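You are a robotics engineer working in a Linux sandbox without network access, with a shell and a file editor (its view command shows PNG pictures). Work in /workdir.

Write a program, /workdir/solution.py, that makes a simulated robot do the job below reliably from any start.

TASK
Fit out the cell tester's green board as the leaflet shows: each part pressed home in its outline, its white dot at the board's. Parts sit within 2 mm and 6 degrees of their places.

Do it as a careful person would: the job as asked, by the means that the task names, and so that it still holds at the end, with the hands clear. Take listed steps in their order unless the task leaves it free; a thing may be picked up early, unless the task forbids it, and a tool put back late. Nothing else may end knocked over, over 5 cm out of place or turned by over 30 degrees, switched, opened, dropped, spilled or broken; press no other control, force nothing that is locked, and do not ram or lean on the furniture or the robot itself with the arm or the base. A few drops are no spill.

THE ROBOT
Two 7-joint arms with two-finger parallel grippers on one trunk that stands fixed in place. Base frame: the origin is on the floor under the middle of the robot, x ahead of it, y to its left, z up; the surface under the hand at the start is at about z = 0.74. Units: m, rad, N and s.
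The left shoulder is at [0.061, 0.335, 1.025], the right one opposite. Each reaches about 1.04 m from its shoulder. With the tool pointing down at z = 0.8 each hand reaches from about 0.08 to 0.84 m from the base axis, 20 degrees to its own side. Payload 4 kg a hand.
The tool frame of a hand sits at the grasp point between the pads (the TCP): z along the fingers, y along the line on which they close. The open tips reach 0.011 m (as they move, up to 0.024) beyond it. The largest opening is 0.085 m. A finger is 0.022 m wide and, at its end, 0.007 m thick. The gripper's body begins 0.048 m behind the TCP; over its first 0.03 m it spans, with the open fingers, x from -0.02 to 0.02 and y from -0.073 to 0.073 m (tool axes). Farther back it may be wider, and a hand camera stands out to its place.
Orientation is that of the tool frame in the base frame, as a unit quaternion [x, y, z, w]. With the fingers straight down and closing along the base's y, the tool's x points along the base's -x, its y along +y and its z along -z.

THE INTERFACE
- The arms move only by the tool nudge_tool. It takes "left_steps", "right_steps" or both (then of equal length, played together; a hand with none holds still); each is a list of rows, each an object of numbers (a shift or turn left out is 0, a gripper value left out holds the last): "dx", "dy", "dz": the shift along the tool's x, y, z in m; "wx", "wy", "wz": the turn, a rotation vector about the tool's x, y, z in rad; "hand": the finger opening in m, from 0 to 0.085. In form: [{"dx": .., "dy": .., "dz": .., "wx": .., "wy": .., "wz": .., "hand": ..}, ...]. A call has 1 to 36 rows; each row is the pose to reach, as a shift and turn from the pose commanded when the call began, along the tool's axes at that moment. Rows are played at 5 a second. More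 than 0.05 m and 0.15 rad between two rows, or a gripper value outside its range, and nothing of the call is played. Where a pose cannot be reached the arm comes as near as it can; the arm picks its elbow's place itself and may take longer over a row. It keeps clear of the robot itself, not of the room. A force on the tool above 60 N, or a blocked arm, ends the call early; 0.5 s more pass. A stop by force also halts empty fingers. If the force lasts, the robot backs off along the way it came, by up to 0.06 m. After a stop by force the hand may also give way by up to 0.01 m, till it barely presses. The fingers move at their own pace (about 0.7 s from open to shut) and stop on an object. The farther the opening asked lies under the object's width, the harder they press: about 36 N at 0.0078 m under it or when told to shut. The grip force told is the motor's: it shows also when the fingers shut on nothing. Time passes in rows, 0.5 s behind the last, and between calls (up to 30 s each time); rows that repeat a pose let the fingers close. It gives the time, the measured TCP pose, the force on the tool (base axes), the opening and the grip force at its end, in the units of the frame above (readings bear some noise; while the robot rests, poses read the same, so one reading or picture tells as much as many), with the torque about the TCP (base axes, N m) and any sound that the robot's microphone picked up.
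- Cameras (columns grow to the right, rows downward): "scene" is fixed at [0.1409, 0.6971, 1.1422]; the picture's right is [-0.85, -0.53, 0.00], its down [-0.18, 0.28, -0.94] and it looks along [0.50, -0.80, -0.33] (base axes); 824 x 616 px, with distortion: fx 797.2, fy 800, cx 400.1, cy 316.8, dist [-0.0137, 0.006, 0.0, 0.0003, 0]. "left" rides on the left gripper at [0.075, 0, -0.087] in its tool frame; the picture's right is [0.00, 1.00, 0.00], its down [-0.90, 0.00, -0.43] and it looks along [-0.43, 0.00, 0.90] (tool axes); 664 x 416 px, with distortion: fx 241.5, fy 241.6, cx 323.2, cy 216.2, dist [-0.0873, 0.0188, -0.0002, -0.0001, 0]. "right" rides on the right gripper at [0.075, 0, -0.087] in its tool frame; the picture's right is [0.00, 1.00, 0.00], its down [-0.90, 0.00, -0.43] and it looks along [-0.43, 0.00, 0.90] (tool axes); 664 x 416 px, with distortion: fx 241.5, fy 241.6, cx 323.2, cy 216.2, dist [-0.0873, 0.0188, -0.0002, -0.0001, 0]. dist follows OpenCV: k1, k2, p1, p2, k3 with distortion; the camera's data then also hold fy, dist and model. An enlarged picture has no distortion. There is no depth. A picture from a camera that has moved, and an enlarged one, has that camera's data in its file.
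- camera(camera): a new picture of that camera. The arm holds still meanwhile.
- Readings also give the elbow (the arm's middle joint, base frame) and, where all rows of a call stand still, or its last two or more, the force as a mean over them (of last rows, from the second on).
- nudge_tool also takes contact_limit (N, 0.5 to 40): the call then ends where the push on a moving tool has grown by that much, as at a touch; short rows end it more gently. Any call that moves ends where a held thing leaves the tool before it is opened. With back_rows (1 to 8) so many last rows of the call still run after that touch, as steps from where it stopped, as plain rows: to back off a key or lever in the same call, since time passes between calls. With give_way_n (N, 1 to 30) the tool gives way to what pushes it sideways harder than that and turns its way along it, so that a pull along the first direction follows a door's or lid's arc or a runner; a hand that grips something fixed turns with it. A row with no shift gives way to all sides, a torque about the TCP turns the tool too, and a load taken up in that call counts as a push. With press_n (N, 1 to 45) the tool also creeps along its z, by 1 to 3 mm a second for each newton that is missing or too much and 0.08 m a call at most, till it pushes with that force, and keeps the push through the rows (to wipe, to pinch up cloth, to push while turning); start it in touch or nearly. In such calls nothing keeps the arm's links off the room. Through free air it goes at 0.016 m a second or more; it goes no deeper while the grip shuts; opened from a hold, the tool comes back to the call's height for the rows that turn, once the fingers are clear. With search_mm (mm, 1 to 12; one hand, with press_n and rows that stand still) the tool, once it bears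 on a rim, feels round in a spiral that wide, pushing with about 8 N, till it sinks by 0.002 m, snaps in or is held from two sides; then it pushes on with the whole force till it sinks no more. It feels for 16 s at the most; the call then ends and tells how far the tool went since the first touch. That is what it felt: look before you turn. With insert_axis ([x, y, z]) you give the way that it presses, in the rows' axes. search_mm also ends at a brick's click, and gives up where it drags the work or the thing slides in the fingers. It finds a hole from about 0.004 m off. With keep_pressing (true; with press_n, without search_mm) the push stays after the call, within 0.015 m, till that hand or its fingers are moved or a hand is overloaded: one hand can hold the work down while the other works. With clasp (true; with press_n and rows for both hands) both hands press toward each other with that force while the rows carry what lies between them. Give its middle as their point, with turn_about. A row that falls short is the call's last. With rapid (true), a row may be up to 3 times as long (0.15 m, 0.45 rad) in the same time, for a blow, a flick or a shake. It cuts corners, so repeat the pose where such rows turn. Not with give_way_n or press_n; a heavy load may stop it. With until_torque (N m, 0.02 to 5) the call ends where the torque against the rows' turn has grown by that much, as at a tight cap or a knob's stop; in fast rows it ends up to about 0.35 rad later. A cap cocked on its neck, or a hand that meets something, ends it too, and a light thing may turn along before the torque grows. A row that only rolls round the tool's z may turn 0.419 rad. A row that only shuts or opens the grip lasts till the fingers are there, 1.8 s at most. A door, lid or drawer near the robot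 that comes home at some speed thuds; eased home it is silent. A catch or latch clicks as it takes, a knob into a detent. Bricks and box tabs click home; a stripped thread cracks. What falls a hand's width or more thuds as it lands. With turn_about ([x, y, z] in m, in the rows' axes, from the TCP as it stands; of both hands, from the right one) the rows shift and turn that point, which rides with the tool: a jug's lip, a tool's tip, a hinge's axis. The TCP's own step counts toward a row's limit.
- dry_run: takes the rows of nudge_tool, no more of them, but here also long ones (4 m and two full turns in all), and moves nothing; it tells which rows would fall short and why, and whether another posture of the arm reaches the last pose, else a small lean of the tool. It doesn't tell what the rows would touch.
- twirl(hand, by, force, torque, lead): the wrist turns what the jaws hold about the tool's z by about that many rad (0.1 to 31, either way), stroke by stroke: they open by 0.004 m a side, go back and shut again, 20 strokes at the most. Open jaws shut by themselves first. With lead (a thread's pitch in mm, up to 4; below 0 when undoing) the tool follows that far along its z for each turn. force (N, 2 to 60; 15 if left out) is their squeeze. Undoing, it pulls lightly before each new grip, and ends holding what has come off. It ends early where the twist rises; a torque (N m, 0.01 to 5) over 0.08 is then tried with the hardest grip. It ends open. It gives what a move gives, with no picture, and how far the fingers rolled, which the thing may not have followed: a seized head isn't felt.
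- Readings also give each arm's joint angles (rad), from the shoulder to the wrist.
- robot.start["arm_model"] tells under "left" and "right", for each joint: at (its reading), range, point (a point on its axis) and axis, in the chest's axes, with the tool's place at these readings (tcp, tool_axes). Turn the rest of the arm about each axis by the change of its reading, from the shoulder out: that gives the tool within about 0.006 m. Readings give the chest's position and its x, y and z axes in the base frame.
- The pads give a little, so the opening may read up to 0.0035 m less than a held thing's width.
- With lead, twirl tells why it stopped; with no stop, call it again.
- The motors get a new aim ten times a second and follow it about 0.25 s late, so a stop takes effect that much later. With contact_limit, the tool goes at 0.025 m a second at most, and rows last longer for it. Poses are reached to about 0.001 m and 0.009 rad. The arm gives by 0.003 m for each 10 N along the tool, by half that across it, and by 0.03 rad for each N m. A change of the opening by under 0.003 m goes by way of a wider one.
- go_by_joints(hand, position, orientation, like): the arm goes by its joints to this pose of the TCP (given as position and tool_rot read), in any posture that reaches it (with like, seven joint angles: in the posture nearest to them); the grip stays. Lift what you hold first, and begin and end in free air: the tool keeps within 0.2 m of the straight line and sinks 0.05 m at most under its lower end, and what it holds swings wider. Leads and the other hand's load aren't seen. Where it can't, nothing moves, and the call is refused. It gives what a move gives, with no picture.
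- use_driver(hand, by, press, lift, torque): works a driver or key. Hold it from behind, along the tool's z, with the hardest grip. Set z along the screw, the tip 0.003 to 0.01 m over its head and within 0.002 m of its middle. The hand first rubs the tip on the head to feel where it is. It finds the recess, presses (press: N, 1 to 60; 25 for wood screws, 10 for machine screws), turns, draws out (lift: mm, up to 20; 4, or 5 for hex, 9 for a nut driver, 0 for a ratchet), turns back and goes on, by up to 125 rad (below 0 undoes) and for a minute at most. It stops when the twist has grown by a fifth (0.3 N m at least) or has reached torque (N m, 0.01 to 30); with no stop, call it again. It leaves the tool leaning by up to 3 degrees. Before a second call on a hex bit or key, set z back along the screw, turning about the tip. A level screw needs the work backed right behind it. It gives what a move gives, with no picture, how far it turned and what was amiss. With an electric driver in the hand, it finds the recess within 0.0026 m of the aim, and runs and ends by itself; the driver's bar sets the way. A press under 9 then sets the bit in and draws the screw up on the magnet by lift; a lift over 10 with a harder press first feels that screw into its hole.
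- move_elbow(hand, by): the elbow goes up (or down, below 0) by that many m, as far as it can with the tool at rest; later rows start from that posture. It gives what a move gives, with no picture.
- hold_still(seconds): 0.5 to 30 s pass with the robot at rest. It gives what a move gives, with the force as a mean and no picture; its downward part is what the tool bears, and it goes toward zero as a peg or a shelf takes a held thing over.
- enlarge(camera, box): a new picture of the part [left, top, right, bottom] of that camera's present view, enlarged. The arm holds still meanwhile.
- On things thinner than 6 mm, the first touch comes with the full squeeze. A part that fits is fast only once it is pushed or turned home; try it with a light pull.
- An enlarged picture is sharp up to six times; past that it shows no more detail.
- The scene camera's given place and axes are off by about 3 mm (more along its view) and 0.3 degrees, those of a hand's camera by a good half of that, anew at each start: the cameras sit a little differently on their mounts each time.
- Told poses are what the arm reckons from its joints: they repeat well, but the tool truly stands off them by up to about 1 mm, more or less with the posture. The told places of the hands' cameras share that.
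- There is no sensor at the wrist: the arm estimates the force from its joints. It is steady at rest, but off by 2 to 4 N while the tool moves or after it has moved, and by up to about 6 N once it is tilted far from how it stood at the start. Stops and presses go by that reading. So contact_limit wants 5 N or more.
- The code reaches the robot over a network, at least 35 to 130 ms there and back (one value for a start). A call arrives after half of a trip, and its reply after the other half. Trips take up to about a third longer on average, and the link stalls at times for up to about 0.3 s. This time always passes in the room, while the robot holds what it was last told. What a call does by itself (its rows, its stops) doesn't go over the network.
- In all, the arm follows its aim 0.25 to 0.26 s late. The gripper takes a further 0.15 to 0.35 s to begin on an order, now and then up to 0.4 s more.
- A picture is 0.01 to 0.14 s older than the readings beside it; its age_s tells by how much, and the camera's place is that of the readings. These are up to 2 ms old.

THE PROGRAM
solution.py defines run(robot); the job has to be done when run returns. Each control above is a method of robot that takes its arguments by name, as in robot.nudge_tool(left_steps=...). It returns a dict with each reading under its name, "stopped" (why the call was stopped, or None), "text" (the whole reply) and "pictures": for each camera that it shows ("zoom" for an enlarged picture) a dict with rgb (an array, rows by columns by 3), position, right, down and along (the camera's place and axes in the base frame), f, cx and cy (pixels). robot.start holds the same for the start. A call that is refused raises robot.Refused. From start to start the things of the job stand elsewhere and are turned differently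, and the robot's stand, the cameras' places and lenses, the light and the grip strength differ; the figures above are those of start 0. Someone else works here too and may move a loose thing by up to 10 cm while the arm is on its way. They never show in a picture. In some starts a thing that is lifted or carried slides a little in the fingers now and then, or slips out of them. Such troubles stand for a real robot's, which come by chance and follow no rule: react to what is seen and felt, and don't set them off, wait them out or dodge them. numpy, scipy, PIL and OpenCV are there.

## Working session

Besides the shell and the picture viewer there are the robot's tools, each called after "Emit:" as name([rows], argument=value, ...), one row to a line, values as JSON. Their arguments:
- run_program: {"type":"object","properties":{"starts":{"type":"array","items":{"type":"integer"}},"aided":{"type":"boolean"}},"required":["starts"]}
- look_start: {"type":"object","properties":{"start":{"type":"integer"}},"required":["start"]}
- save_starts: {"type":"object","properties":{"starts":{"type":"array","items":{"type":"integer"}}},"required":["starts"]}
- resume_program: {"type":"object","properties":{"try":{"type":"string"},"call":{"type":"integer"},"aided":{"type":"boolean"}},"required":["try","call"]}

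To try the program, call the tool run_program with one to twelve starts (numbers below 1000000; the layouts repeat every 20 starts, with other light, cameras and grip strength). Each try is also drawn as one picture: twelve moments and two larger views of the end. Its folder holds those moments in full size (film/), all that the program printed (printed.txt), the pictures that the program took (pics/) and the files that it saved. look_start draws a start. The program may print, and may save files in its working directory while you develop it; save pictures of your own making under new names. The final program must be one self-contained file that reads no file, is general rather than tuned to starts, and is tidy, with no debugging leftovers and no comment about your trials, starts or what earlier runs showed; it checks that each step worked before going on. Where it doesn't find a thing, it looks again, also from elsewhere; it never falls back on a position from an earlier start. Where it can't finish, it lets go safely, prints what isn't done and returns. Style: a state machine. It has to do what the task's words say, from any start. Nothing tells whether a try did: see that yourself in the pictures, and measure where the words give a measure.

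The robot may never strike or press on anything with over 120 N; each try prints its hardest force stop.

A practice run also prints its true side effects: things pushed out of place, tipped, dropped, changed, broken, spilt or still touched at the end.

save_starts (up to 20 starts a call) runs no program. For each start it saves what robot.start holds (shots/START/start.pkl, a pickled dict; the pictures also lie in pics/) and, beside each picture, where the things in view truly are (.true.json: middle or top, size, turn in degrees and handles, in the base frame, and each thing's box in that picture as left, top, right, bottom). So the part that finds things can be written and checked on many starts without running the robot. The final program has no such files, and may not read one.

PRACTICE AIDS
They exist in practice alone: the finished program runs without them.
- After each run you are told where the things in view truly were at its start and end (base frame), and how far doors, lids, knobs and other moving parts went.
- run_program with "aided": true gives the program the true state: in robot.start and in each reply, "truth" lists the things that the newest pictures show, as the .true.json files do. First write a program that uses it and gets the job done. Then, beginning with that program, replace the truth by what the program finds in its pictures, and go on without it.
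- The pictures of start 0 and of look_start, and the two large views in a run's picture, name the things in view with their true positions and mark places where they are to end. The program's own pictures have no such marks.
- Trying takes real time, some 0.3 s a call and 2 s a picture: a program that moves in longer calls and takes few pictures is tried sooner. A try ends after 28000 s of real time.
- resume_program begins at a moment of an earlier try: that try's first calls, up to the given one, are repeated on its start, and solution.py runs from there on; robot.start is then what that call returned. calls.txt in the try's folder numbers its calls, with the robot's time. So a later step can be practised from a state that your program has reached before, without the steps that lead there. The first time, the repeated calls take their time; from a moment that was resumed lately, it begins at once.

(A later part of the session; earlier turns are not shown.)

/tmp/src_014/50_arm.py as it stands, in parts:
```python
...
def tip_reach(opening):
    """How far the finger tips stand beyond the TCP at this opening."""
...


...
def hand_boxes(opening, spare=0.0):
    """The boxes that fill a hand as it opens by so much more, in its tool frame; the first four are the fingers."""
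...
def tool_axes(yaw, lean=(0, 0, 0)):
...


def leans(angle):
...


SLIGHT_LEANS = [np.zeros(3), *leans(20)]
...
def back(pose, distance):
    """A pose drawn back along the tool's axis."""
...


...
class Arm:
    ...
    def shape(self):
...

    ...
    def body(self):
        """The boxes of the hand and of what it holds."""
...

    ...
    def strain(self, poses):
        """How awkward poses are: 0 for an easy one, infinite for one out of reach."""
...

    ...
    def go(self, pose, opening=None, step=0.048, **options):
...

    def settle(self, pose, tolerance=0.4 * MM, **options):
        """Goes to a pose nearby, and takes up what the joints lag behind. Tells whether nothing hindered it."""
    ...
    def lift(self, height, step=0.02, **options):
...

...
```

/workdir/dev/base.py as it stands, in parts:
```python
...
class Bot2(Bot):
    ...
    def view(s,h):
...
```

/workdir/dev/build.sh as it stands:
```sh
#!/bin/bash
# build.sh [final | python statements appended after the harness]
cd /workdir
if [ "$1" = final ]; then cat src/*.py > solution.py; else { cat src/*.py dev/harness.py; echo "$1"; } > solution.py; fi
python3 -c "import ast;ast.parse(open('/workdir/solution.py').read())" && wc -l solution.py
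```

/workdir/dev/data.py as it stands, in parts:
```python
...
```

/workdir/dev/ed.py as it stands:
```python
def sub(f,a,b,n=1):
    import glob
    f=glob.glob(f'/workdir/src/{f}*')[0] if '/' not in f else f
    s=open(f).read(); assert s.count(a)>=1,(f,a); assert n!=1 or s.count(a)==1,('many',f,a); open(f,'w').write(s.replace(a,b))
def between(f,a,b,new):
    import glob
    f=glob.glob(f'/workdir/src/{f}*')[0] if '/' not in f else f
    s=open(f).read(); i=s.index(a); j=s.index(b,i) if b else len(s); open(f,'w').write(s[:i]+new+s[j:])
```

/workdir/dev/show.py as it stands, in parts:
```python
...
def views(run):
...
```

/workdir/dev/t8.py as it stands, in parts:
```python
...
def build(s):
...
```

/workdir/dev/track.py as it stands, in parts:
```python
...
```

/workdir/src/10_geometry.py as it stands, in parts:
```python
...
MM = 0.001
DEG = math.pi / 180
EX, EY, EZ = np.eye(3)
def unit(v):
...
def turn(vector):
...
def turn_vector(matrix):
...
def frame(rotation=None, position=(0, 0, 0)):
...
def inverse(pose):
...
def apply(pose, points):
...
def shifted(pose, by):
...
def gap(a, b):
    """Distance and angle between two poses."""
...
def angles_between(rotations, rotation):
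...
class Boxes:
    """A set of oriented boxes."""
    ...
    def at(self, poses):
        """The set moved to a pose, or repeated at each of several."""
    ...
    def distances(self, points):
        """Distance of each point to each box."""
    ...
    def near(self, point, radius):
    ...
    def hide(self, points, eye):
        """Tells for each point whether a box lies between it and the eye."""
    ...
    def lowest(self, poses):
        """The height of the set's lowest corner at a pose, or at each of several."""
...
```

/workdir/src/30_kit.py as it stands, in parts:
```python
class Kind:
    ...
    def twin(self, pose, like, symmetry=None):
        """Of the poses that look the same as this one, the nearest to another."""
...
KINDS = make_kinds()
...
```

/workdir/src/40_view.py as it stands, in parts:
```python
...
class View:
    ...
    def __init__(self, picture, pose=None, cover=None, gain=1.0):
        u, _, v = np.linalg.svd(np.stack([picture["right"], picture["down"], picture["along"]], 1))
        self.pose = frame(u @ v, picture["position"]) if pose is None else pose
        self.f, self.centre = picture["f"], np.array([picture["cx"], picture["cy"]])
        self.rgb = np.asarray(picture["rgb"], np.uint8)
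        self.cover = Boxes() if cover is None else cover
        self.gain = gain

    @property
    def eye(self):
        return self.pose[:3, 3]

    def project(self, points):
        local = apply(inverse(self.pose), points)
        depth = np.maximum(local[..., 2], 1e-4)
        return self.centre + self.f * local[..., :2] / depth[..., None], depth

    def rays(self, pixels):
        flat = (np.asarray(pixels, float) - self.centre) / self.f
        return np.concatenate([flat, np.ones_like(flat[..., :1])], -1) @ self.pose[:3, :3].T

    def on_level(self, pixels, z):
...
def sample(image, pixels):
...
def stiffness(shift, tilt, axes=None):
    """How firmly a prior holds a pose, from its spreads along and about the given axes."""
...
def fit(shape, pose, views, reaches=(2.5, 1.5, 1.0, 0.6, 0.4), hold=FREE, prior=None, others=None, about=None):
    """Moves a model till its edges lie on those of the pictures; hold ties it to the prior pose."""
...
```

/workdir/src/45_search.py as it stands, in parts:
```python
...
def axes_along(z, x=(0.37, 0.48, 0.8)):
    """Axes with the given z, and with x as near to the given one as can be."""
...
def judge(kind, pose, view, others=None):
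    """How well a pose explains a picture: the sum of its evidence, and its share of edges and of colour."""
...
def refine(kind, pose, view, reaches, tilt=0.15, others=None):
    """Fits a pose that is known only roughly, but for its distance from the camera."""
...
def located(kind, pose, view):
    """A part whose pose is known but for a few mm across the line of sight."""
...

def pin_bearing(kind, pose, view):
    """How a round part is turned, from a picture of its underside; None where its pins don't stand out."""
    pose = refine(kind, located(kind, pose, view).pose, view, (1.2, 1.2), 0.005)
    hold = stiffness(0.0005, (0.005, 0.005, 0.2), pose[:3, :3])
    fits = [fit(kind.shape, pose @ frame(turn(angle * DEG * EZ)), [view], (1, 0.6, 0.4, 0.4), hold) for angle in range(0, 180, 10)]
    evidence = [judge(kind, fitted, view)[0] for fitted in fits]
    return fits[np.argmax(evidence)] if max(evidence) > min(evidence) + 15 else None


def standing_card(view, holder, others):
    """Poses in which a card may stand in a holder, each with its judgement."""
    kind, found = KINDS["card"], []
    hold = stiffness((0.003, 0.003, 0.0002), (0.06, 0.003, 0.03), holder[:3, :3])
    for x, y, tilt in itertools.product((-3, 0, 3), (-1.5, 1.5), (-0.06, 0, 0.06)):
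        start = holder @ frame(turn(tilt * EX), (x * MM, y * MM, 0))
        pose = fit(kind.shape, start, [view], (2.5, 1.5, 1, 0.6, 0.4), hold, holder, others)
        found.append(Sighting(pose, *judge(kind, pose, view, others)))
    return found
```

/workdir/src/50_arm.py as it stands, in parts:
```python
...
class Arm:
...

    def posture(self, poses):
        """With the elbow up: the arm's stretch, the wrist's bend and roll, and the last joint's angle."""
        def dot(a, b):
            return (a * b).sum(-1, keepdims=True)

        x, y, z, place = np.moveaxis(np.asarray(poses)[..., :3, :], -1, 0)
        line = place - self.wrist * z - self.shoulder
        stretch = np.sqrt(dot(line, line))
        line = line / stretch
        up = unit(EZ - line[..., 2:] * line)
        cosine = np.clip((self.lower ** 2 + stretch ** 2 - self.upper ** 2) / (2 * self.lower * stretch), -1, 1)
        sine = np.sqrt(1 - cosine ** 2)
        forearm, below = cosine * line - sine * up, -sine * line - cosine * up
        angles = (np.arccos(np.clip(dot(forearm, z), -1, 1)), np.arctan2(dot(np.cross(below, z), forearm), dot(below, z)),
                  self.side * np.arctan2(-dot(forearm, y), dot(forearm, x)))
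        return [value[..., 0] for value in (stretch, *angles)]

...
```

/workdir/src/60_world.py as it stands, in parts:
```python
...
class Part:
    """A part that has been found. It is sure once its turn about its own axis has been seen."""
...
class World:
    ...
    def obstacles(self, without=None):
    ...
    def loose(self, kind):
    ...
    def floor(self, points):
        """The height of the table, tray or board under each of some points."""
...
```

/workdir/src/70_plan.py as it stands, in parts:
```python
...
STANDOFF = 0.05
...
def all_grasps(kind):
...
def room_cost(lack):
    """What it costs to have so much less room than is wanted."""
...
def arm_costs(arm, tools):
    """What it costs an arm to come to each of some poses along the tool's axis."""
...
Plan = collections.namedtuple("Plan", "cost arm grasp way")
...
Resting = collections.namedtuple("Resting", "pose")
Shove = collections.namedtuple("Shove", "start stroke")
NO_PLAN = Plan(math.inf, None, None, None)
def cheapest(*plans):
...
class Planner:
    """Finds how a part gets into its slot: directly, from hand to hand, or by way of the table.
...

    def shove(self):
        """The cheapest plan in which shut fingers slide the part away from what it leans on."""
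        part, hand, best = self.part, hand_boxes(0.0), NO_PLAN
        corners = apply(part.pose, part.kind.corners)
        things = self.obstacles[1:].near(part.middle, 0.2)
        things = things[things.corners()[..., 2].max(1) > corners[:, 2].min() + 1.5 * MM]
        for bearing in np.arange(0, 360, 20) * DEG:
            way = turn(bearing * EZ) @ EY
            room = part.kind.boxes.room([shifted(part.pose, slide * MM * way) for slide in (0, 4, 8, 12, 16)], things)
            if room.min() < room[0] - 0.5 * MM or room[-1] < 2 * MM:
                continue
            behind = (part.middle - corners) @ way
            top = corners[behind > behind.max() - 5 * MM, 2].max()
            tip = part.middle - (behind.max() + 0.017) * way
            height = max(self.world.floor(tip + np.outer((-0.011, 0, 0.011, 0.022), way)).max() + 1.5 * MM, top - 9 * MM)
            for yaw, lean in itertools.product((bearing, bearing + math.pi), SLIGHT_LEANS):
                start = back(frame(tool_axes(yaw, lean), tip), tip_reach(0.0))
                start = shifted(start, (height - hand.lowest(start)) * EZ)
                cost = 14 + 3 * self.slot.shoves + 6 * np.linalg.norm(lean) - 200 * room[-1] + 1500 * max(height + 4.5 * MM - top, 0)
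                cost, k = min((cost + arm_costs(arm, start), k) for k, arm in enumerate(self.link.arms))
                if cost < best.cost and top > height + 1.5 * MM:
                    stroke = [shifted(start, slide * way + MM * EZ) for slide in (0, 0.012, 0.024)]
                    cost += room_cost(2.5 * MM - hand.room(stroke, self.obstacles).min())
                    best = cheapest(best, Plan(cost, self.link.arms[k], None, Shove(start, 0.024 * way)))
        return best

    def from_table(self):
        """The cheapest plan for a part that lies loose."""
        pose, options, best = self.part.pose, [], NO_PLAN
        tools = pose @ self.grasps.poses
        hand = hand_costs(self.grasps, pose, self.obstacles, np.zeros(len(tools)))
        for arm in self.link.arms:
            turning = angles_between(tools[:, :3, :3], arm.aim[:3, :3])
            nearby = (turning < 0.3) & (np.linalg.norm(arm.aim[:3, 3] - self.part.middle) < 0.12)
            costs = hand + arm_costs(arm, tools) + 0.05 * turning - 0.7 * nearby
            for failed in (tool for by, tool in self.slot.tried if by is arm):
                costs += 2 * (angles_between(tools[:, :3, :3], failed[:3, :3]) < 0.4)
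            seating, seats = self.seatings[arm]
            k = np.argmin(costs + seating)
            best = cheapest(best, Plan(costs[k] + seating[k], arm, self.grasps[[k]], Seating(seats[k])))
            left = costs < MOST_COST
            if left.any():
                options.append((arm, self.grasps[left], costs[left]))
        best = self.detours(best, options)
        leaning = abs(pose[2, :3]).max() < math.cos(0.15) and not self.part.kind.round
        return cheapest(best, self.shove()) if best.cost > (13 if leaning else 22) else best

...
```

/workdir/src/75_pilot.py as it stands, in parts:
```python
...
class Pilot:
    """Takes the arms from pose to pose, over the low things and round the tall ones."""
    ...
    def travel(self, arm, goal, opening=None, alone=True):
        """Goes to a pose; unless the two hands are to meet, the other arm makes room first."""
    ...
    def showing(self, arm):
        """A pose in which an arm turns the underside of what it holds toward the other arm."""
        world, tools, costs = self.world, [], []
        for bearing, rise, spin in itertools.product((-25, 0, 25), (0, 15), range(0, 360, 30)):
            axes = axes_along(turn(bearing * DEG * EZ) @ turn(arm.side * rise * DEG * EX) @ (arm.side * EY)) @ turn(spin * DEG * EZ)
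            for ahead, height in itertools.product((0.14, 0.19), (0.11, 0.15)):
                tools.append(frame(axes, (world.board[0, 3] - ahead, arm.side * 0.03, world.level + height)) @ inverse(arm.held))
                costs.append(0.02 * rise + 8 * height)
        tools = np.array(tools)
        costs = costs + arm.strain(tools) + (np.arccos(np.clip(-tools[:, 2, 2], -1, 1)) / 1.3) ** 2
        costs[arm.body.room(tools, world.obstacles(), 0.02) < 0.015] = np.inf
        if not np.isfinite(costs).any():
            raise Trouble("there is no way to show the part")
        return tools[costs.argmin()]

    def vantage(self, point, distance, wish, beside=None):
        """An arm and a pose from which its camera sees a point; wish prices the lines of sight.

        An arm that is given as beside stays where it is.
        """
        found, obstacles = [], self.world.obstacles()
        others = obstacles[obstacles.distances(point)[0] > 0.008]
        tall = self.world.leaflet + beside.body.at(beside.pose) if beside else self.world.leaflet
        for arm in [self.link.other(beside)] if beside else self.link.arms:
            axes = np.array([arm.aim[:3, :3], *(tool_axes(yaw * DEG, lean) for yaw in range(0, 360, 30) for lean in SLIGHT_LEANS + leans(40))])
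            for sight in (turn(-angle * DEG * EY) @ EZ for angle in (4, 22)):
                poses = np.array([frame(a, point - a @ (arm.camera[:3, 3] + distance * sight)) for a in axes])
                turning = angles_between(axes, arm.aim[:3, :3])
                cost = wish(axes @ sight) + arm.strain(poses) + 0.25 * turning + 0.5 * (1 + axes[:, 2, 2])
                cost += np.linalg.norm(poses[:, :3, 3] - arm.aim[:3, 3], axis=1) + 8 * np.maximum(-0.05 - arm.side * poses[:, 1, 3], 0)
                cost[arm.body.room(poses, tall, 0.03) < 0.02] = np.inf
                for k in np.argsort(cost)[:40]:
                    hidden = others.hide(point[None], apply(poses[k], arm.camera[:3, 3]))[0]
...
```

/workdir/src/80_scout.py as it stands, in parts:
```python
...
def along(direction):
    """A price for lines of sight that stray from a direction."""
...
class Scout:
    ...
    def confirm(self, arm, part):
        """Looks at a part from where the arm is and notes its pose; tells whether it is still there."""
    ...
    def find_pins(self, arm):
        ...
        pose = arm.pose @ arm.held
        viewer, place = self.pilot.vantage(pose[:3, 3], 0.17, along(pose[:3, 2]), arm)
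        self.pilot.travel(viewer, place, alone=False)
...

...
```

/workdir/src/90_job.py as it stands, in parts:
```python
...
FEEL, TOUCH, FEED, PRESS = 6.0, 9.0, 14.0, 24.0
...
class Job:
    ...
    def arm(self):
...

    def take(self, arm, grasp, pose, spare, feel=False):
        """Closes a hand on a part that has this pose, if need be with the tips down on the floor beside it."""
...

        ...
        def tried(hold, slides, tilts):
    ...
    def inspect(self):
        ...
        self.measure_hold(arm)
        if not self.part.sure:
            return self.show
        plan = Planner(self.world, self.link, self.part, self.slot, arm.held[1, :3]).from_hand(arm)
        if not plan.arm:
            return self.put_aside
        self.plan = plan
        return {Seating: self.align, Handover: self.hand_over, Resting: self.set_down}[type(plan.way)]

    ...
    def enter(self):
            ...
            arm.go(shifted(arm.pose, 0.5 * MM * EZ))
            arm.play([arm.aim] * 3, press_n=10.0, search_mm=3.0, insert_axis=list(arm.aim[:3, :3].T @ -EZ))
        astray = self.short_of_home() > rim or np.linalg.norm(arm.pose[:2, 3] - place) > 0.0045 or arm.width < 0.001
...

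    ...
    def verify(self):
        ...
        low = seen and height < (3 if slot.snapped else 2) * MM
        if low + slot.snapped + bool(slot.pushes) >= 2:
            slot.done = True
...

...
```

View /workdir/v/s.png

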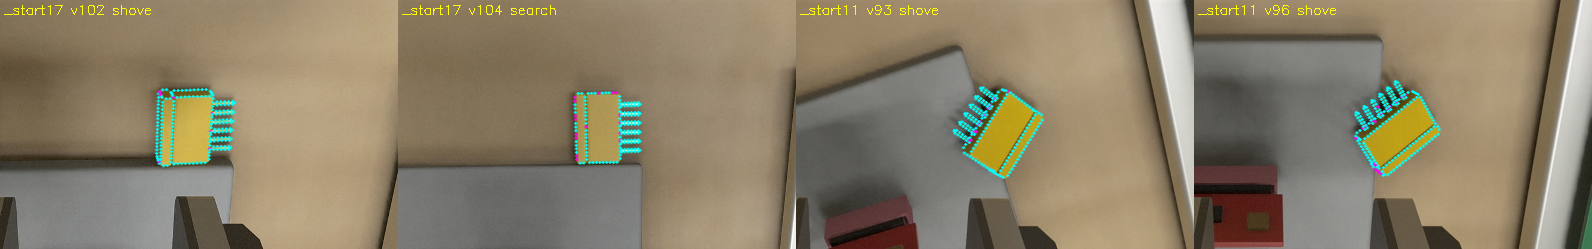

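```bash
cd /workdir; cat > /tmp/e.py <<'E'
import sys; sys.path.insert(0,'/workdir/dev')
from ed import *
between('45','def pin_bearing(','def standing_card(','''def pin_match(pose, view):
    """For small turns of a part with three pins in a row, how alike the picture is at the three pins' places."""
    rgb = cv2.GaussianBlur(view.rgb.astype(np.float32), (0, 0), 0.8)
    width = 2 * round(0.7 * MM * view.f / view.project(pose[:3, 3])[1]) + 1
    gold = cv2.morphologyEx(rgb[..., 0] - rgb[..., 2], cv2.MORPH_TOPHAT, cv2.getStructuringElement(cv2.MORPH_ELLIPSE, (width, width)))
    axes = axes_along(pose[:3, 3] - view.eye, pose[:3, 2])[:, :2]
    grid = np.stack(np.meshgrid(np.arange(-1, 6 * pose[:3, 2] @ axes[:, 0] + 0.3, 0.08), np.arange(-0.8, 0.81, 0.08)), 2)
    patch = apply(pose, -6 * MM * EZ) + grid.reshape(-1, 2) @ axes.T * MM
    found = []
    for angle in np.arange(-12, 12.1, 0.5) * DEG:
        spun = pose @ frame(turn(angle * EZ))
        strips = [sample(gold, view.project(patch + k * 2.54 * MM * spun[:3, 0])[0]) for k in (-1, 0, 1)]
        found.append((np.nan_to_num(np.corrcoef(strips)).sum() / 6 - 0.5, spun))
    return found


def pin_bearing(kind, pose, view):
    """How a round part is turned, from a picture of its underside; None where its pins don't stand out."""
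    pose = refine(kind, located(kind, pose, view).pose, view, (1.2, 1.2), 0.005)
    hold = stiffness(0.0005, (0.005, 0.005, 0.2), pose[:3, :3])
    fits = [fit(kind.shape, pose @ frame(turn(angle * DEG * EZ)), [view], (1, 0.6, 0.4, 0.4), hold) for angle in range(0, 180, 10)]
    fits.sort(key=lambda fitted: -judge(kind, fitted, view)[0])
    match, pose = max((entry for fitted in fits[:3] for entry in pin_match(fitted, view)), key=lambda entry: entry[0])
    return pose if match > 0.45 else None


''')
between('70','    def shove(self):','    def from_table','''    def touches(self, way):
        """Places for shut finger tips to slide the part from: behind it if it stands high enough, and on its top."""
        part = self.part
        corners = apply(part.pose, part.kind.corners)
        behind = (part.middle - corners) @ way
        tip, top = part.middle - (behind.max() + 0.017) * way, corners[behind > behind.max() - 5 * MM, 2].max()
        height = max(self.world.floor(tip + np.outer((-0.011, 0, 0.011, 0.022), way)).max() + 2.5 * MM, top - 9 * MM)
        if top - height > 4.5 * MM:
            yield tip, height, False, 0.0
        for ahead in (0, 4, 8):
            yield part.middle + ahead * MM * way, corners[:, 2].max(), True, 1.5 + 0.1 * ahead

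    def shove(self):
        """The cheapest plan in which shut fingers slide the part away from what it lies against."""
        part, hand, best = self.part, hand_boxes(0.0), NO_PLAN
        things = self.obstacles[1:].near(part.middle, 0.2)
        things = things[things.corners()[..., 2].max(1) > part.kind.boxes.lowest(part.pose) + 1.5 * MM]
        for bearing in np.arange(0, 360, 20) * DEG:
            way = turn(bearing * EZ) @ EY
            room = part.kind.boxes.room([shifted(part.pose, slide * MM * way) for slide in (0, 4, 8, 12, 16)], things, 0.016)
            if room.min() < room[0] - 0.5 * MM or room[-1] < 2 * MM:
                continue
            for (tip, height, drag, price), yaw, lean in itertools.product(self.touches(way), (bearing, bearing + math.pi), SLIGHT_LEANS):
                start = back(frame(tool_axes(yaw, lean), tip), tip_reach(0.0))
                start = shifted(start, (height - hand.lowest(start)) * EZ)
                cost = 15 + price + 3 * self.slot.shoves + 6 * np.linalg.norm(lean) - 250 * room[-1]
                cost, k = min((cost + arm_costs(arm, start) + self.repeats(arm, start), k) for k, arm in enumerate(self.link.arms))
                if cost < best.cost:
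                    cost += room_cost(2.5 * MM - hand.room([shifted(start, slide * way) for slide in (0, 0.012, 0.024)], self.obstacles).min())
                    best = cheapest(best, Plan(cost, self.link.arms[k], None, Shove(start, 0.024 * way, drag)))
        return best

    def repeats(self, arm, tools):
        """What it costs to try again what has been tried in vain."""
        return sum(2 * (angles_between(tools[..., :3, :3], tool[:3, :3]) < 0.4) for by, tool in self.slot.tried if by is arm)

''')
sub('70','"start stroke"','"start stroke drag"')
sub('70','''            costs = hand + arm_costs(arm, tools) + 0.05 * turning - 0.7 * nearby
            for failed in (tool for by, tool in self.slot.tried if by is arm):
                costs += 2 * (angles_between(tools[:, :3, :3], failed[:3, :3]) < 0.4)
''','''            costs = hand + arm_costs(arm, tools) + self.repeats(arm, tools) + 0.05 * turning - 0.7 * nearby
''')
between('90','    def shove(self):','    def take(','''    def shove(self):
        """Slides a part away from what it lies against, so that the fingers find room round it."""
        arm, (start, stroke, drag) = self.arm, self.plan.way
        self.slot.shoves += 1
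        self.slot.tried.append((arm, start))
        self.pilot.travel(arm, shifted(start, STANDOFF * EZ), 0.03)
        planned = self.part.pose
        if self.scout.confirm(arm, self.part) and gap(planned, self.part.pose)[0] < 0.006:
            start = shifted(start, (self.part.pose - planned)[:3, 3] * (1, 1, 0))
            arm.go(shifted(start, 0.02 * EZ), 0.0)
            arm.settle(shifted(start, 0.02 * EZ), 0.7 * MM)
            if not arm.go(shifted(start, -0.006 * drag * EZ), step=0.002, contact_limit=FEEL) and not drag:
                arm.lift(0.0025)
            options = dict(press_n=FEEL, insert_axis=arm.downward) if drag else dict(contact_limit=TOUCH)
            arm.go(shifted(arm.aim, stroke), step=0.003, **options)
            arm.go(shifted(arm.aim, STANDOFF * EZ - 0.2 * stroke * (not drag)), step=0.01)
        self.world.parts.remove(self.part)
        return self.search

''')
sub('50','''    def posture(self, poses):''','''    @property
    def downward(self):
        """Straight down, in the tool's axes."""
        return list(-self.aim[2, :3])

    def posture(self, poses):''')
sub('90','insert_axis=list(arm.aim[:3, :3].T @ -EZ)','insert_axis=arm.downward')
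sub('90','if low + slot.snapped + bool(slot.pushes) >= 2:','if sum(map(bool, (low, slot.snapped, slot.pushes))) >= 2:')
sub('90','''        if not self.part.sure:
            return self.show
        plan = Planner''','''        plan = Planner''')
sub('90','''        self.plan = plan
        return {Seating: self.align,''','''        self.plan = plan
        return {Seating: self.align if self.part.sure else self.show,''')
between('75','        world, tools, costs = self.world','        tools = np.array(tools)','''        world, tools, costs = self.world, [], []
        for bearing, rise, spin in itertools.product((-25, 0, 25), (-30, -15, 0, 15), range(0, 360, 30)):
            axes = axes_along(turn(bearing * DEG * EZ) @ turn(arm.side * rise * DEG * EX) @ (arm.side * EY)) @ turn(spin * DEG * EZ)
            for ahead, height in itertools.product((0.14, 0.19), (0.11, 0.15)):
                tools.append(frame(axes, (world.board[0, 3] - ahead, arm.side * 0.03, world.level + height)) @ inverse(arm.held))
                costs.append(0.07 * rise + 8 * height)
''')
sub('75','''        costs = costs + arm.strain(tools) + (np.arccos(np.clip(-tools[:, 2, 2], -1, 1)) / 1.3) ** 2
''','''        costs = costs + arm.strain(tools) + (np.arccos(np.clip(-tools[:, 2, 2], -1, 1)) / 1.3) ** 2 + abs(tools[:, 2, 1])
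''')
sub('75','''        others = obstacles[obstacles.distances(point)[0] > 0.008]
        tall = self.world.leaflet + beside.body.at(beside.pose) if beside else self.world.leaflet
''','''        hand = beside.shape.at(beside.pose) if beside else Boxes()
        others, tall = obstacles[obstacles.distances(point)[0] > 0.008] + hand, self.world.leaflet + hand
        tilts = SLIGHT_LEANS + leans(40) + (leans(55) if beside else [])
''')
sub('75','for lean in SLIGHT_LEANS + leans(40))])','for lean in tilts)])')
sub('80','self.pilot.vantage(pose[:3, 3], 0.17, along(pose[:3, 2]), arm)','self.pilot.vantage(apply(pose, -3 * MM * EZ), 0.17, along(pose[:3, 2] - 0.1 * self.tilt_of(arm)), arm)')
sub('80',' - 0.1 * self.tilt_of(arm)','')
E
python3 /tmp/e.py; cat dev/t8.py | head -30; cat > /tmp/b.py <<'E'
import sys; sys.path.insert(0,'/workdir/dev')
from show import *
K=KINDS['buzzer']
for run,n,err in (('015_start11',27,-5),('015_start17',33,-1),('015_start5',29,0),('015_start1',51,1),('015_start1',37,None),('015_start1',33,None)):
    v=views(run)[n]; P=v.e['items'][0][1]; r=pin_bearing(K,v.e['prior'],v)
    print(run,err,None if r is None else (turn_vector((inverse(P)@K.twin(r,P))[:3,:3])/DEG,max(e[0] for e in pin_match(r,v))))
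E
python3 /tmp/b.py
```

```text
from data import *
import time
class R:
    def __init__(s,st): s.start=st
D={**pickle.load(open('v/w0.pkl','rb')),**pickle.load(open('v/w10.pkl','rb'))}
def build(s):
    b,tr,lp,lh,parts=D[s]; W=World(b); W.trays=[(TRAYS[i],p) for i,p in tr]; W.leaflet=Boxes(lp,lh); W.parts=[Part(KINDS[n],P,True) for n,P in parts]
    W.trays=[(t,frame(levelled(p[:3,:3]),(*p[:2,3],W.level+TRAY_HEIGHT))) for t,p in W.trays]
    for p in W.parts: p.pose=W.rested(p.kind,p.pose,p.middle+0.22*EZ)
    return W,Link(R(start(s)))
def desc(g,k):
    T=g.poses[0]; ax='x' if abs(T[0,1])>0.9 else 'y' if abs(T[1,1])>0.9 else 'r'
    return f'{ax}{np.degrees(np.arccos(-T[2,2])):.0f}'
def chain(W,L,part,slot):
    o=''; slot.rests=0
    for k in range(4):
        t=time.time(); cl=part.pose[2,:3] if abs(part.pose[2,2])<0.99 else EX
        p=Planner(W,L,part,slot,cl).from_table(); star=''
        if isinstance(p.way,Shove): return o+f' shove{p.cost:.1f} {p.way.stroke*1e3} h{(apply(p.way.start,tip_reach(0)*EZ)[2]-W.level)*1e3:.1f} {time.time()-t:.1f}s',1,0
        if not np.isfinite(p.cost): o+=' FAIL'; break
        o+=f' {p.arm.name[0]}{type(p.way).__name__[0]}{p.cost:.1f}{star}'+desc(p.grasp,part.kind)
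        if isinstance(p.way,Handover): o+='>'+desc(p.way.grasp,part.kind)
        if time.time()-t>6: o+=f'({time.time()-t:.0f}s)'
        if not isinstance(p.way,Resting): break
        part.pose=p.way.pose; slot.rests+=1
    return o,k,p.cost
if __name__=='__main__':
  print({k:len(all_grasps(v)) for k,v in KINDS.items()})
  for s in map(int,sys.argv[1].split(',')):
    W,L=build(s); out=[]; t0=time.time()
015_start11 -5 (array([-1.25,  0.96, -4.54]), np.float64(0.9395006290505747))
015_start17 -1 (array([ 0.02, -0.02, -0.96]), np.float64(0.8874167002990916))
015_start5 0 (array([-0.07,  0.13, -0.69]), np.float64(0.7708869299862675))
015_start1 1 (array([ 0.01,  0.01, -0.09]), np.float64(0.4574438429751332))
015_start1 None (array([ 0.01,  0.  , 27.43]), np.float64(0.8191238213151786))
015_start1 None None
```

```bash
cd /workdir; sed -i 's/Part(KINDS\[n\],P,True)/Part(KINDS[n],P)/' dev/t8.py; cat > /tmp/b.py <<'E'
import sys,os; sys.path.insert(0,'/workdir/dev'); os.chdir('/workdir')
from t8 import *
K=KINDS['buzzer']; G=all_grasps(K)
for s in (1,5,11):
  W,L=build(s); P=Pilot(L,W)
  for arm in L.arms:
    o=''
    for want in (0,30,-30,60,-60):
        T=G.poses; ang=np.degrees(np.arctan2(T[:,2,0],-T[:,2,2])); k=np.argmin(abs(ang-want)+G.pressing*0.1)
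        arm.load=Part(K,np.eye(4)); arm.held=inverse(T[k]); L.readings[arm.name+'_gripper_width']=0.014
        t=time.time(); tool=P.showing(arm)
        L.readings[arm.name+'_position']=tool[:3,3]; L.readings[arm.name+'_tool_rot']=Rotation.from_matrix(tool[:3,:3]).as_quat()
        pose=tool@arm.held; pt=apply(pose,-3*MM*EZ)
        v,pl=P.vantage(pt,0.17,along(pose[:3,2]),arm); eye=apply(pl,v.camera[:3,3])
        o+=f' {want}: lean {np.degrees(np.arccos(-tool[2,2])):.0f}/{np.degrees(np.arccos(-pl[2,2])):.0f} off {np.degrees(np.arccos(unit(pt-eye)@pose[:3,2])):.0f} hid {int(arm.shape.at(tool).hide(pt[None],eye)[0])} st {arm.strain(tool):.1f}/{v.strain(pl):.1f} |'
    arm.load=None
    print(s,arm.name[0],o,f'{time.time()-t:.1f}s')
for s,name in((17,'fuse'),(11,'fuse'),(14,'plug')):
    W,L=build(s)
    for part in W.loose(KINDS[name]):
        slot=[x for x in W.slots if x.kind is part.kind][0]; t=time.time(); p=Planner(W,L,part,slot,EX).shove()
        print(s,name,round(p.cost,1),p.way and (p.way.stroke*1e3,p.way.drag),f'{time.time()-t:.1f}s')
E
python3 /tmp/b.py
```

```text
1 l  0: lean 90/55 off 21 hid 0 st 0.0/0.0 | 30: lean 90/40 off 2 hid 0 st 0.0/0.0 | -30: lean 90/55 off 2 hid 0 st 0.1/0.0 | 60: lean 60/55 off 2 hid 0 st 0.0/0.0 | -60: lean 60/55 off 2 hid 0 st 0.0/0.0 | 0.3s
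1 r  0: lean 90/55 off 21 hid 0 st 0.1/0.0 | 30: lean 90/40 off 2 hid 0 st 0.0/0.0 | -30: lean 92/40 off 2 hid 0 st 0.2/0.0 | 60: lean 61/40 off 2 hid 0 st 0.0/0.0 | -60: lean 61/40 off 2 hid 0 st 0.0/0.0 | 0.3s
5 l  0: lean 90/55 off 13 hid 0 st 0.0/0.0 | 30: lean 90/40 off 2 hid 0 st 0.0/0.0 | -30: lean 92/40 off 2 hid 0 st 0.0/0.0 | 60: lean 60/55 off 2 hid 0 st 0.0/0.0 | -60: lean 60/55 off 2 hid 0 st 0.0/0.0 | 0.3s
5 r  0: lean 90/55 off 13 hid 0 st 0.0/0.0 | 30: lean 90/40 off 2 hid 0 st 0.0/0.0 | -30: lean 90/40 off 2 hid 0 st 0.0/0.0 | 60: lean 61/40 off 2 hid 0 st 0.0/0.0 | -60: lean 61/40 off 2 hid 0 st 0.0/0.0 | 0.3s
11 l  0: lean 90/55 off 21 hid 0 st 0.0/0.0 | 30: lean 90/55 off 2 hid 0 st 0.0/0.0 | -30: lean 90/55 off 2 hid 0 st 0.1/0.0 | 60: lean 60/55 off 2 hid 0 st 0.0/0.0 | -60: lean 60/55 off 2 hid 0 st 0.0/0.0 | 0.3s
11 r  0: lean 90/55 off 21 hid 0 st 0.0/0.0 | 30: lean 90/40 off 2 hid 0 st 0.0/0.0 | -30: lean 92/40 off 2 hid 0 st 0.1/0.0 | 60: lean 61/40 off 2 hid 0 st 0.0/0.0 | -60: lean 61/40 off 2 hid 0 st 0.0/0.0 | 0.3s
17 fuse 12.6 (array([23.64, -4.17,  0.  ]), False) 0.5s
11 fuse 13.2 (array([ -8.21, -22.55,   0.  ]), False) 0.2s
14 plug 13.1 (array([ 20.78, -12.  ,   0.  ]), False) 0.7s
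14 plug 11.0 (array([23.64, -4.17,  0.  ]), False) 0.6s
```

```bash
cd /workdir; cat > /tmp/e.py <<'E'
import sys; sys.path.insert(0,'/workdir/dev')
from ed import *
between('45','def pin_match(','def standing_card(','''def pin_bearing(kind, pose, view):
    """How a round part with three pins in a row is turned, from a picture of its underside.

    At the right turn the picture looks alike at the three pins' places. Gives None where it does at none.
    """
    pose = refine(kind, located(kind, pose, view).pose, view, (1.2, 1.2), 0.005)
    rgb = cv2.GaussianBlur(view.rgb.astype(np.float32), (0, 0), 0.8)
    width = 2 * round(0.7 * MM * view.f / view.project(pose[:3, 3])[1]) + 1
    gold = cv2.morphologyEx(rgb[..., 0] - rgb[..., 2], cv2.MORPH_TOPHAT, cv2.getStructuringElement(cv2.MORPH_ELLIPSE, (width, width)))
    axes = axes_along(pose[:3, 3] - view.eye, pose[:3, 2] + 0.01 * pose[:3, 0])[:, :2]
    grid = np.stack(np.meshgrid(np.arange(-1.1, 6 * pose[:3, 2] @ axes[:, 0] + 1.1, 0.08), np.arange(-1.1, 1.11, 0.08)), 2)
    patch = apply(pose, -6 * MM * EZ) + grid.reshape(-1, 2) @ axes.T * MM
    poses, matches = [pose @ frame(turn(angle * DEG * EZ)) for angle in np.arange(0, 180, 0.5)], []
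    for spun in poses:
        strips = np.array([sample(gold, view.project(patch + k * 2.54 * MM * spun[:3, 0])[0]) for k in (-1, 0, 1)])
        strips = unit(strips - strips.mean(1, keepdims=True))
        matches.append((strips * np.roll(strips, 1, 0)).sum() / 3)
    return poses[np.argmax(matches)] if max(matches) > 0.45 else None


''')
E
python3 /tmp/e.py;  cat > /tmp/b.py <<'E'
import sys; sys.path.insert(0,'/workdir/dev')
from show import *
K=KINDS['buzzer']
for run,n,err in (('015_start11',27,-5),('015_start17',33,-1),('015_start5',29,0),('015_start1',51,1),('015_start1',33,None)):
    v=views(run)[n]; P=v.e['items'][0][1]; r=pin_bearing(K,v.e['prior'],v)
    print(run,err,None if r is None else (turn_vector((inverse(P)@K.twin(r,P))[:3,:3])/DEG))
E
python3 /tmp/b.py; dev/build.sh "_ONLY=[12,13]; _LIMIT=750"
```

```text
015_start11 -5 [-1.38  0.95 -4.39]
015_start17 -1 [ 0.    0.03 -1.34]
015_start5 0 [-0.09  0.13 -0.74]
015_start1 1 None
015_start1 None [-0. -0. 47.]
2596 solution.py
```

Emit:
run_program(starts=[1,11,17], aided=true)

```text
start 1: the program ran to its end; ended at 389 s after 275 calls; force stops 0; side effects: none; picture: runs/016_start1/film.png
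truly, at the start (base frame, m): processor module middle [0.496, 0.248, 0.749], turned -161.0 degrees; relay middle [0.791, 0.368, 0.751], turned -31.0 degrees; charger card middle [0.668, 0.228, 0.763], turned -90.0 degrees; charger card middle [0.61, 0.366, 0.763], turned -90.0 degrees; terminal plug middle [0.477, 0.363, 0.746], turned -34.0 degrees; fuse middle [0.493, 0.117, 0.743], turned 20.0 degrees; buzzer middle [0.538, 0.171, 0.747], turned 175.0 degrees; display module middle [0.523, -0.201, 0.752], turned 123.0 degrees; radio module middle [0.711, -0.249, 0.75], turned 168.0 degrees; relay middle [0.588, -0.113, 0.751], turned -2.0 degrees; charger card middle [0.61, -0.174, 0.763], turned -90.0 degrees; charger card middle [0.61, -0.248, 0.763], turned -90.0 degrees; terminal plug middle [0.617, -0.385, 0.746], turned 114.0 degrees; knurled knob middle [0.572, -0.349, 0.754], turned 33.0 degrees; second module board middle [0.61, -0.24, 0.747], turned -90.0 degrees; first module board middle [0.61, 0.3, 0.747], turned -90.0 degrees
truly, at the end (base frame, m): processor module middle [0.496, 0.248, 0.749], turned -161.0 degrees; relay middle [0.791, 0.368, 0.751], turned -31.0 degrees; charger card middle [0.668, 0.228, 0.763], turned -90.0 degrees; charger card middle [0.61, 0.366, 0.763], turned -90.0 degrees; terminal plug middle [0.477, 0.363, 0.746], turned -34.0 degrees; fuse middle [0.596, 0.034, 0.774], turned -90.0 degrees; buzzer middle [0.596, -0.01, 0.772], turned -90.0 degrees; display module middle [0.523, -0.201, 0.752], turned 123.0 degrees; radio module middle [0.711, -0.249, 0.75], turned 168.0 degrees; relay middle [0.588, -0.113, 0.751], turned -2.0 degrees; charger card middle [0.61, -0.174, 0.763], turned -90.0 degrees; charger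 card middle [0.61, -0.248, 0.763], turned -90.0 degrees; terminal plug middle [0.617, -0.385, 0.746], turned 114.0 degrees; knurled knob middle [0.572, -0.349, 0.754], turned 33.0 degrees; first module board middle [0.61, 0.3, 0.747], turned -90.0 degrees; black lead middle [0.727, -0.532, 0.742]
Not fitted: processor, radio, display, card, card, card, card, relay, relay, plug, plug, knob
done 2 t 388.9

start 11: the program ran to its end; ended at 504 s after 392 calls; force stops 0; side effects: none; picture: runs/016_start11/film.png
truly, at the start (base frame, m): processor module middle [0.46, 0.22, 0.752], turned -156.0 degrees; relay middle [0.439, 0.322, 0.751], turned 112.0 degrees; charger card middle [0.618, 0.128, 0.763], turned -90.0 degrees; charger card middle [0.56, 0.266, 0.763], turned -90.0 degrees; terminal plug middle [0.445, -0.075, 0.746], turned -24.0 degrees; fuse middle [0.633, 0.089, 0.748], turned -55.0 degrees; buzzer middle [0.652, 0.316, 0.748], turned 115.0 degrees; display module middle [0.513, -0.423, 0.752], turned 48.0 degrees; radio module middle [0.407, -0.212, 0.746], turned 57.0 degrees; relay middle [0.736, -0.277, 0.751], turned 172.0 degrees; charger card middle [0.576, -0.264, 0.763], turned -89.0 degrees; charger card middle [0.577, -0.338, 0.763], turned -89.0 degrees; terminal plug middle [0.543, -0.211, 0.747], turned -164.0 degrees; knurled knob middle [0.459, -0.121, 0.748], turned -175.0 degrees; first module board middle [0.56, 0.2, 0.747], turned -90.0 degrees; green main board middle [0.6, -0.07, 0.759], turned -90.0 degrees
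truly, at the end (base frame, m): processor module middle [0.462, 0.212, 0.751], turned -165.0 degrees; relay middle [0.439, 0.322, 0.751], turned 112.0 degrees; charger card middle [0.624, 0.121, 0.763], turned -91.0 degrees; charger card middle [0.564, 0.257, 0.763], turned -89.0 degrees; terminal plug middle [0.445, -0.075, 0.746], turned -24.0 degrees; fuse middle [0.619, 0.07, 0.743], turned -80.0 degrees; buzzer middle [0.546, -0.11, 0.772], turned -89.0 degrees; display module middle [0.513, -0.423, 0.752], turned 48.0 degrees; radio module middle [0.407, -0.212, 0.746], turned 57.0 degrees; relay middle [0.736, -0.277, 0.751], turned 172.0 degrees; charger card middle [0.576, -0.264, 0.763], turned -89.0 degrees; charger card middle [0.577, -0.338, 0.763], turned -89.0 degrees; terminal plug middle [0.543, -0.211, 0.747], turned -164.0 degrees; knurled knob middle [0.459, -0.121, 0.748], turned -175.0 degrees; second module board middle [0.577, -0.33, 0.747], turned -89.0 degrees; yellow lead middle [0.677, -0.532, 0.742]
Trouble: the fuse is seen differently each time
Trouble: the fuse was not gripped
Trouble: the fuse takes too many tries
Not fitted: processor, radio, display, card, card, card, card, relay, relay, plug, plug, knob, fuse
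done 1 t 504.0

start 17: the program ran to its end; ended at 497 s after 346 calls; force stops 0; side effects: none; picture: runs/016_start17/film.png
truly, at the start (base frame, m): processor module middle [0.57, 0.302, 0.753], turned 101.0 degrees; relay middle [0.492, -0.131, 0.751], turned -167.0 degrees; charger card middle [0.668, 0.128, 0.763], turned -90.0 degrees; charger card middle [0.61, 0.266, 0.763], turned -90.0 degrees; terminal plug middle [0.585, 0.166, 0.752], turned -4.0 degrees; fuse middle [0.71, 0.099, 0.746], turned 177.0 degrees; buzzer middle [0.594, 0.357, 0.748], turned 134.0 degrees; display module middle [0.453, -0.237, 0.746], turned -135.0 degrees; radio module middle [0.755, -0.265, 0.746], turned -163.0 degrees; relay middle [0.814, -0.336, 0.751], turned 111.0 degrees; charger card middle [0.61, -0.274, 0.763], turned -90.0 degrees; charger card middle [0.61, -0.348, 0.763], turned -90.0 degrees; terminal plug middle [0.641, -0.456, 0.751], turned -118.0 degrees; knurled knob middle [0.716, -0.357, 0.751], turned 55.0 degrees; green main board middle [0.65, -0.07, 0.759], turned -90.0 degrees; second module board middle [0.61, -0.34, 0.747], turned -90.0 degrees
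truly, at the end (base frame, m): processor module middle [0.57, 0.302, 0.753], turned 101.0 degrees; relay middle [0.492, -0.131, 0.751], turned -167.0 degrees; charger card middle [0.671, 0.128, 0.763], turned -90.0 degrees; charger card middle [0.61, 0.266, 0.763], turned -90.0 degrees; terminal plug middle [0.584, 0.166, 0.752], turned -4.0 degrees; fuse middle [0.596, -0.066, 0.773], turned -90.0 degrees; buzzer middle [0.596, -0.11, 0.772], turned 90.0 degrees; display module middle [0.453, -0.237, 0.746], turned -135.0 degrees; radio module middle [0.755, -0.265, 0.746], turned -163.0 degrees; relay middle [0.814, -0.336, 0.751], turned 111.0 degrees; charger card middle [0.61, -0.274, 0.763], turned -90.0 degrees; charger card middle [0.61, -0.348, 0.763], turned -90.0 degrees; terminal plug middle [0.641, -0.456, 0.751], turned -118.0 degrees; knurled knob middle [0.716, -0.357, 0.751], turned 55.0 degrees; second module board middle [0.61, -0.34, 0.747], turned -90.0 degrees
Not fitted: processor, radio, display, card, card, card, card, relay, relay, plug, plug, knob
done 2 t 497.1
```

```bash
cd /workdir; python3 dev/sum.py 016 'buzz|fuse' 700; python3 dev/track.py 016_start11,016_start17 fuse 12; grep -A300 "APPROACH fuse" runs/016_start11/log.txt | grep -E "nudge|sight|SHOVE|PICK" | head -40 | cut -c1-170
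```

```text
016_start1
buzzer12 175+89: A lS12.7:x45 s.76 P I h.78 lS5.6:x45 SHOW I h.79 lS5.7:x45 AL h.83 E NOSNAP PR snap snap V 0.2
fuse13 264+116: A rH10.7:x75>x15 s.82 P I h.79 rH6.7:x75>x15 H h.84 I h.85 lS1.2:x15 AL h.74 E NOSNAP PR V -0.0 CHECK 0.3 -0.0 FINISH
016_start11
buzzer12 152+347: A lS0.9:x0 s.61 P I h.78 lS1.0:x1 SHOW I h.72 lS0.6:r1 AL h.77 E PR snap snap V 0.2 V 0.2 FINISH
fuse13 244+250: A lS13.6:s0 SHOVE s.88 SEARCH s.90 A lH11.0:x75>x15 s.80 lS4.5:x30 s.88 lH17.4:x75>x15 s.83 lS3.5:x30 s.88 !the fuse is seen differently each time REC A lH17.2:x75>x15 s.84 lS4.1:x30 s.87 lH16.3:x75>x15 s.82 P !the fuse was not gripped REC A rH10.8:x75>x15 s.75 lS16.9:s0 SHOVE s.85 SEARCH s.88 A lS20.3:s0 SHOVE s.85 SEARCH s.83 A plan none 0.5s SEARCH s.84 A rS21.9:s0 SHOVE s.85 SEARCH s.87 A plan none 0.4s SEARCH s.87 A plan none 0.4s SEARCH s.88 A plan none 0.4s SEARCH s.88 A plan none 0.4s SEARCH s.87 A plan none 0.4s REC CHECK NONE
016_start17
buzzer12 174+114: A lS0.2:y0 s.69 lH8.4:x135>y15 s.86 lS0.2:y0 s.70 P I h.67 lS0.1:y0 SHOW I h.61 lS1.0:x0 AL h.69 E NOSNAP PR snap snap V 0.2
fuse13 289+200: A lS13.6:s0 SHOVE s.85 SEARCH s.86 A lS15.1:s0 SHOVE s.85 SEARCH s.87 A lS19.3:s0 SHOVE s.86 SEARCH s.81 A lH12.8:x75>x15 s.86 P I h.83 lH7.5:x75>x15 H h.87 I h.85 rS1.3:x16 AL h.76 E NOSNAP PR snap snap V 0.0 CHECK 0.4 0.1 FINISH
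016_start11 fuse v0 surv 633,89,748,-55,100 | v36 sear 630,80,743,-66,86 | v45 appr 630,71,743,-76,86 | v50 sear 607,68,743,-76,86 | v55 sear 619,70,743,-80,86
016_start17 fuse v0 surv 710,99,746,177,87 | v42 sear 710,99,746,179,86 | v45 sear 716,96,743,170,86 | v48 sear 736,103,743,170,86 | v51 insp 737,104,791,170,86 | v52 hand 500,1,811,0,29 | v54 insp 499,1,811,0,29 | v55 alig 596,-65,787,-90,0 | v57 veri 596,-66,773,-90,0
 244.4 #184 SHOVE fuse13
 255.7 #190     v35 sight fuse ev 248 e 0.88 c 0.97 at [632.3 88.8 746.8] tilt 99 0.6s
 264.3 #196     nudge l {'contact_limit': 6.0} pos [642.9 115.5 772.9] F [-0.2 0.6 0.5] w 0.0  
 266.7 #197     nudge l {'contact_limit': 9.0} pos [634.0 92.9 773.3] F [1.5 0.5 -0.4] w 0.0  
 276.2 #207     v37 sight fuse ev 218 e 0.90 c 0.99 at [630.0 80.0 739.5] tilt 87 0.6s
 283.9 #212     v38 sight fuse ev 181 e 0.80 c 0.84 at [630.4 80.2 743.8] tilt 70 0.5s
 289.3 #217     v39 sight fuse ev 247 e 0.88 c 0.96 at [630.4 79.9 741.1] tilt 87 0.6s
 295.0 #222     v40 sight fuse ev 215 e 0.83 c 0.96 at [630.5 80.0 744.0] tilt 68 0.6s
 300.5 #227     v41 sight fuse ev 245 e 0.88 c 0.97 at [630.3 79.8 741.1] tilt 87 0.5s
 309.5 #235     v42 sight fuse ev 201 e 0.84 c 0.92 at [630.6 80.0 743.6] tilt 69 0.6s
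 313.9 #239     v43 sight fuse ev 232 e 0.87 c 0.96 at [630.3 79.8 741.2] tilt 87 0.6s
 319.9 #244     v44 sight fuse ev 183 e 0.82 c 0.82 at [630.2 79.9 742.0] tilt 87 0.6s
 319.9 #244 PICK fuse13
 327.4 #250     nudge l {'contact_limit': 9.0} pos [636.2 81.1 773.1] F [-0.6 0.6 0.9] w 32.9  
 331.3 #253     nudge l {'contact_limit': 6.0} pos [636.3 81.1 770.3] F [-1.1 -0.1 2.3] w 32.9  
 354.7 #269     v45 sight fuse ev 99 e 0.75 c 0.62 at [631.0 71.2 743.9] tilt 69 0.9s
 354.7 #269 SHOVE fuse13
 367.9 #276     v46 sight fuse ev 228 e 0.85 c 0.98 at [630.7 70.4 741.6] tilt 86 0.7s
 373.6 #279     nudge l {'contact_limit': 6.0} pos [602.1 76.0 770.0] F [0.7 0.3 4.4] w 0.0  
 374.7 #280     nudge l {'contact_limit': 9.0} pos [603.2 76.4 769.9] F [-0.7 0.4 4.9] w 0.0 TOUCH 
 387.3 #293     v48 sight fuse ev 232 e 0.88 c 1.00 at [630.8 71.2 738.4] tilt 83 0.5s
 387.3 #293 SHOVE fuse13
 395.6 #297     v49 sight fuse ev 235 e 0.85 c 0.97 at [630.7 71.4 743.4] tilt 87 0.6s
 401.8 #300     nudge l {'contact_limit': 6.0} pos [630.7 70.9 769.0] F [-2.2 -0.4 3.8] w 0.0  
 404.0 #301     nudge l {'press_n': 6.0} pos [609.5 68.0 768.9] F [1.3 0.3 5.3] w 0.0  
 417.6 #315     v51 sight fuse ev 227 e 0.83 c 1.00 at [607.4 69.3 738.0] tilt 86 0.6s
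 425.4 #323     v53 sight fuse ev 228 e 0.84 c 1.00 at [607.6 69.0 737.5] tilt 86 0.6s
 425.4 #323 SHOVE fuse13
 437.7 #330     v54 sight fuse ev 235 e 0.85 c 0.94 at [607.8 67.4 741.7] tilt 87 0.5s
 444.6 #334     nudge r {'contact_limit': 6.0} pos [580.9 63.2 767.4] F [0.4 0.0 0.8] w 0.0  
 446.7 #335     nudge r {'contact_limit': 9.0} pos [604.3 67.8 767.6] F [-0.2 0.8 0.7] w 0.0  
 456.3 #345     v56 sight fuse ev 230 e 0.87 c 1.00 at [620.2 69.9 737.7] tilt 87 0.6s
 464.1 #353     v58 sight fuse ev 232 e 0.87 c 1.00 at [620.2 69.8 737.3] tilt 86 0.6s
 471.9 #361     v60 sight fuse ev 233 e 0.88 c 1.00 at [620.2 70.0 737.4] tilt 87 0.6s
 479.5 #369     v62 sight fuse ev 231 e 0.88 c 1.00 at [620.2 70.0 737.5] tilt 86 0.6s
 486.0 #376     v64 sight fuse ev 229 e 0.87 c 1.00 at [620.0 70.0 737.7] tilt 86 0.6s
```

```bash
cd /workdir; python3 dev/track.py 016_start11 "first module" 12; grep -A300 "APPROACH fuse" runs/016_start11/log.txt | grep -A8 "PICK" | cut -c1-140; cd dev; python3 show.py 016_start11 37,38,39,44,45,46,49,54,56 -c 3 -s 0.7
```

```text
016_start11 first module v0 surv 560,200,747,-90,0 | v45 appr 563,193,747,-90,0 | v47 sear 565,192,747,-89,0
 319.9 #244 PICK fuse13
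 325.4 #249     settle [-0.2 0.3 0.0] -> [0.2 -0.5 0.1] 0.3deg 4 calls
 327.4 #250     nudge l {'contact_limit': 9.0} pos [636.2 81.1 773.1] F [-0.6 0.6 0.9] w 32.9  
 329.5 #252     settle [0.4 0.1 -0.5] -> [0.2 -0.1 -0.1] 0.5deg 2 calls
 331.3 #253     nudge l {'contact_limit': 6.0} pos [636.3 81.1 770.3] F [-1.1 -0.1 2.3] w 32.9  
 335.4 #256 !!! Trouble the fuse was not gripped
 335.4 #256 RECOVER fuse13
 340.6 #261 APPROACH fuse13
 340.6 #261     plan r Handover 10.8 x75@[-0 -1 -7] > x15@[0 -5 9] 0.9s
```

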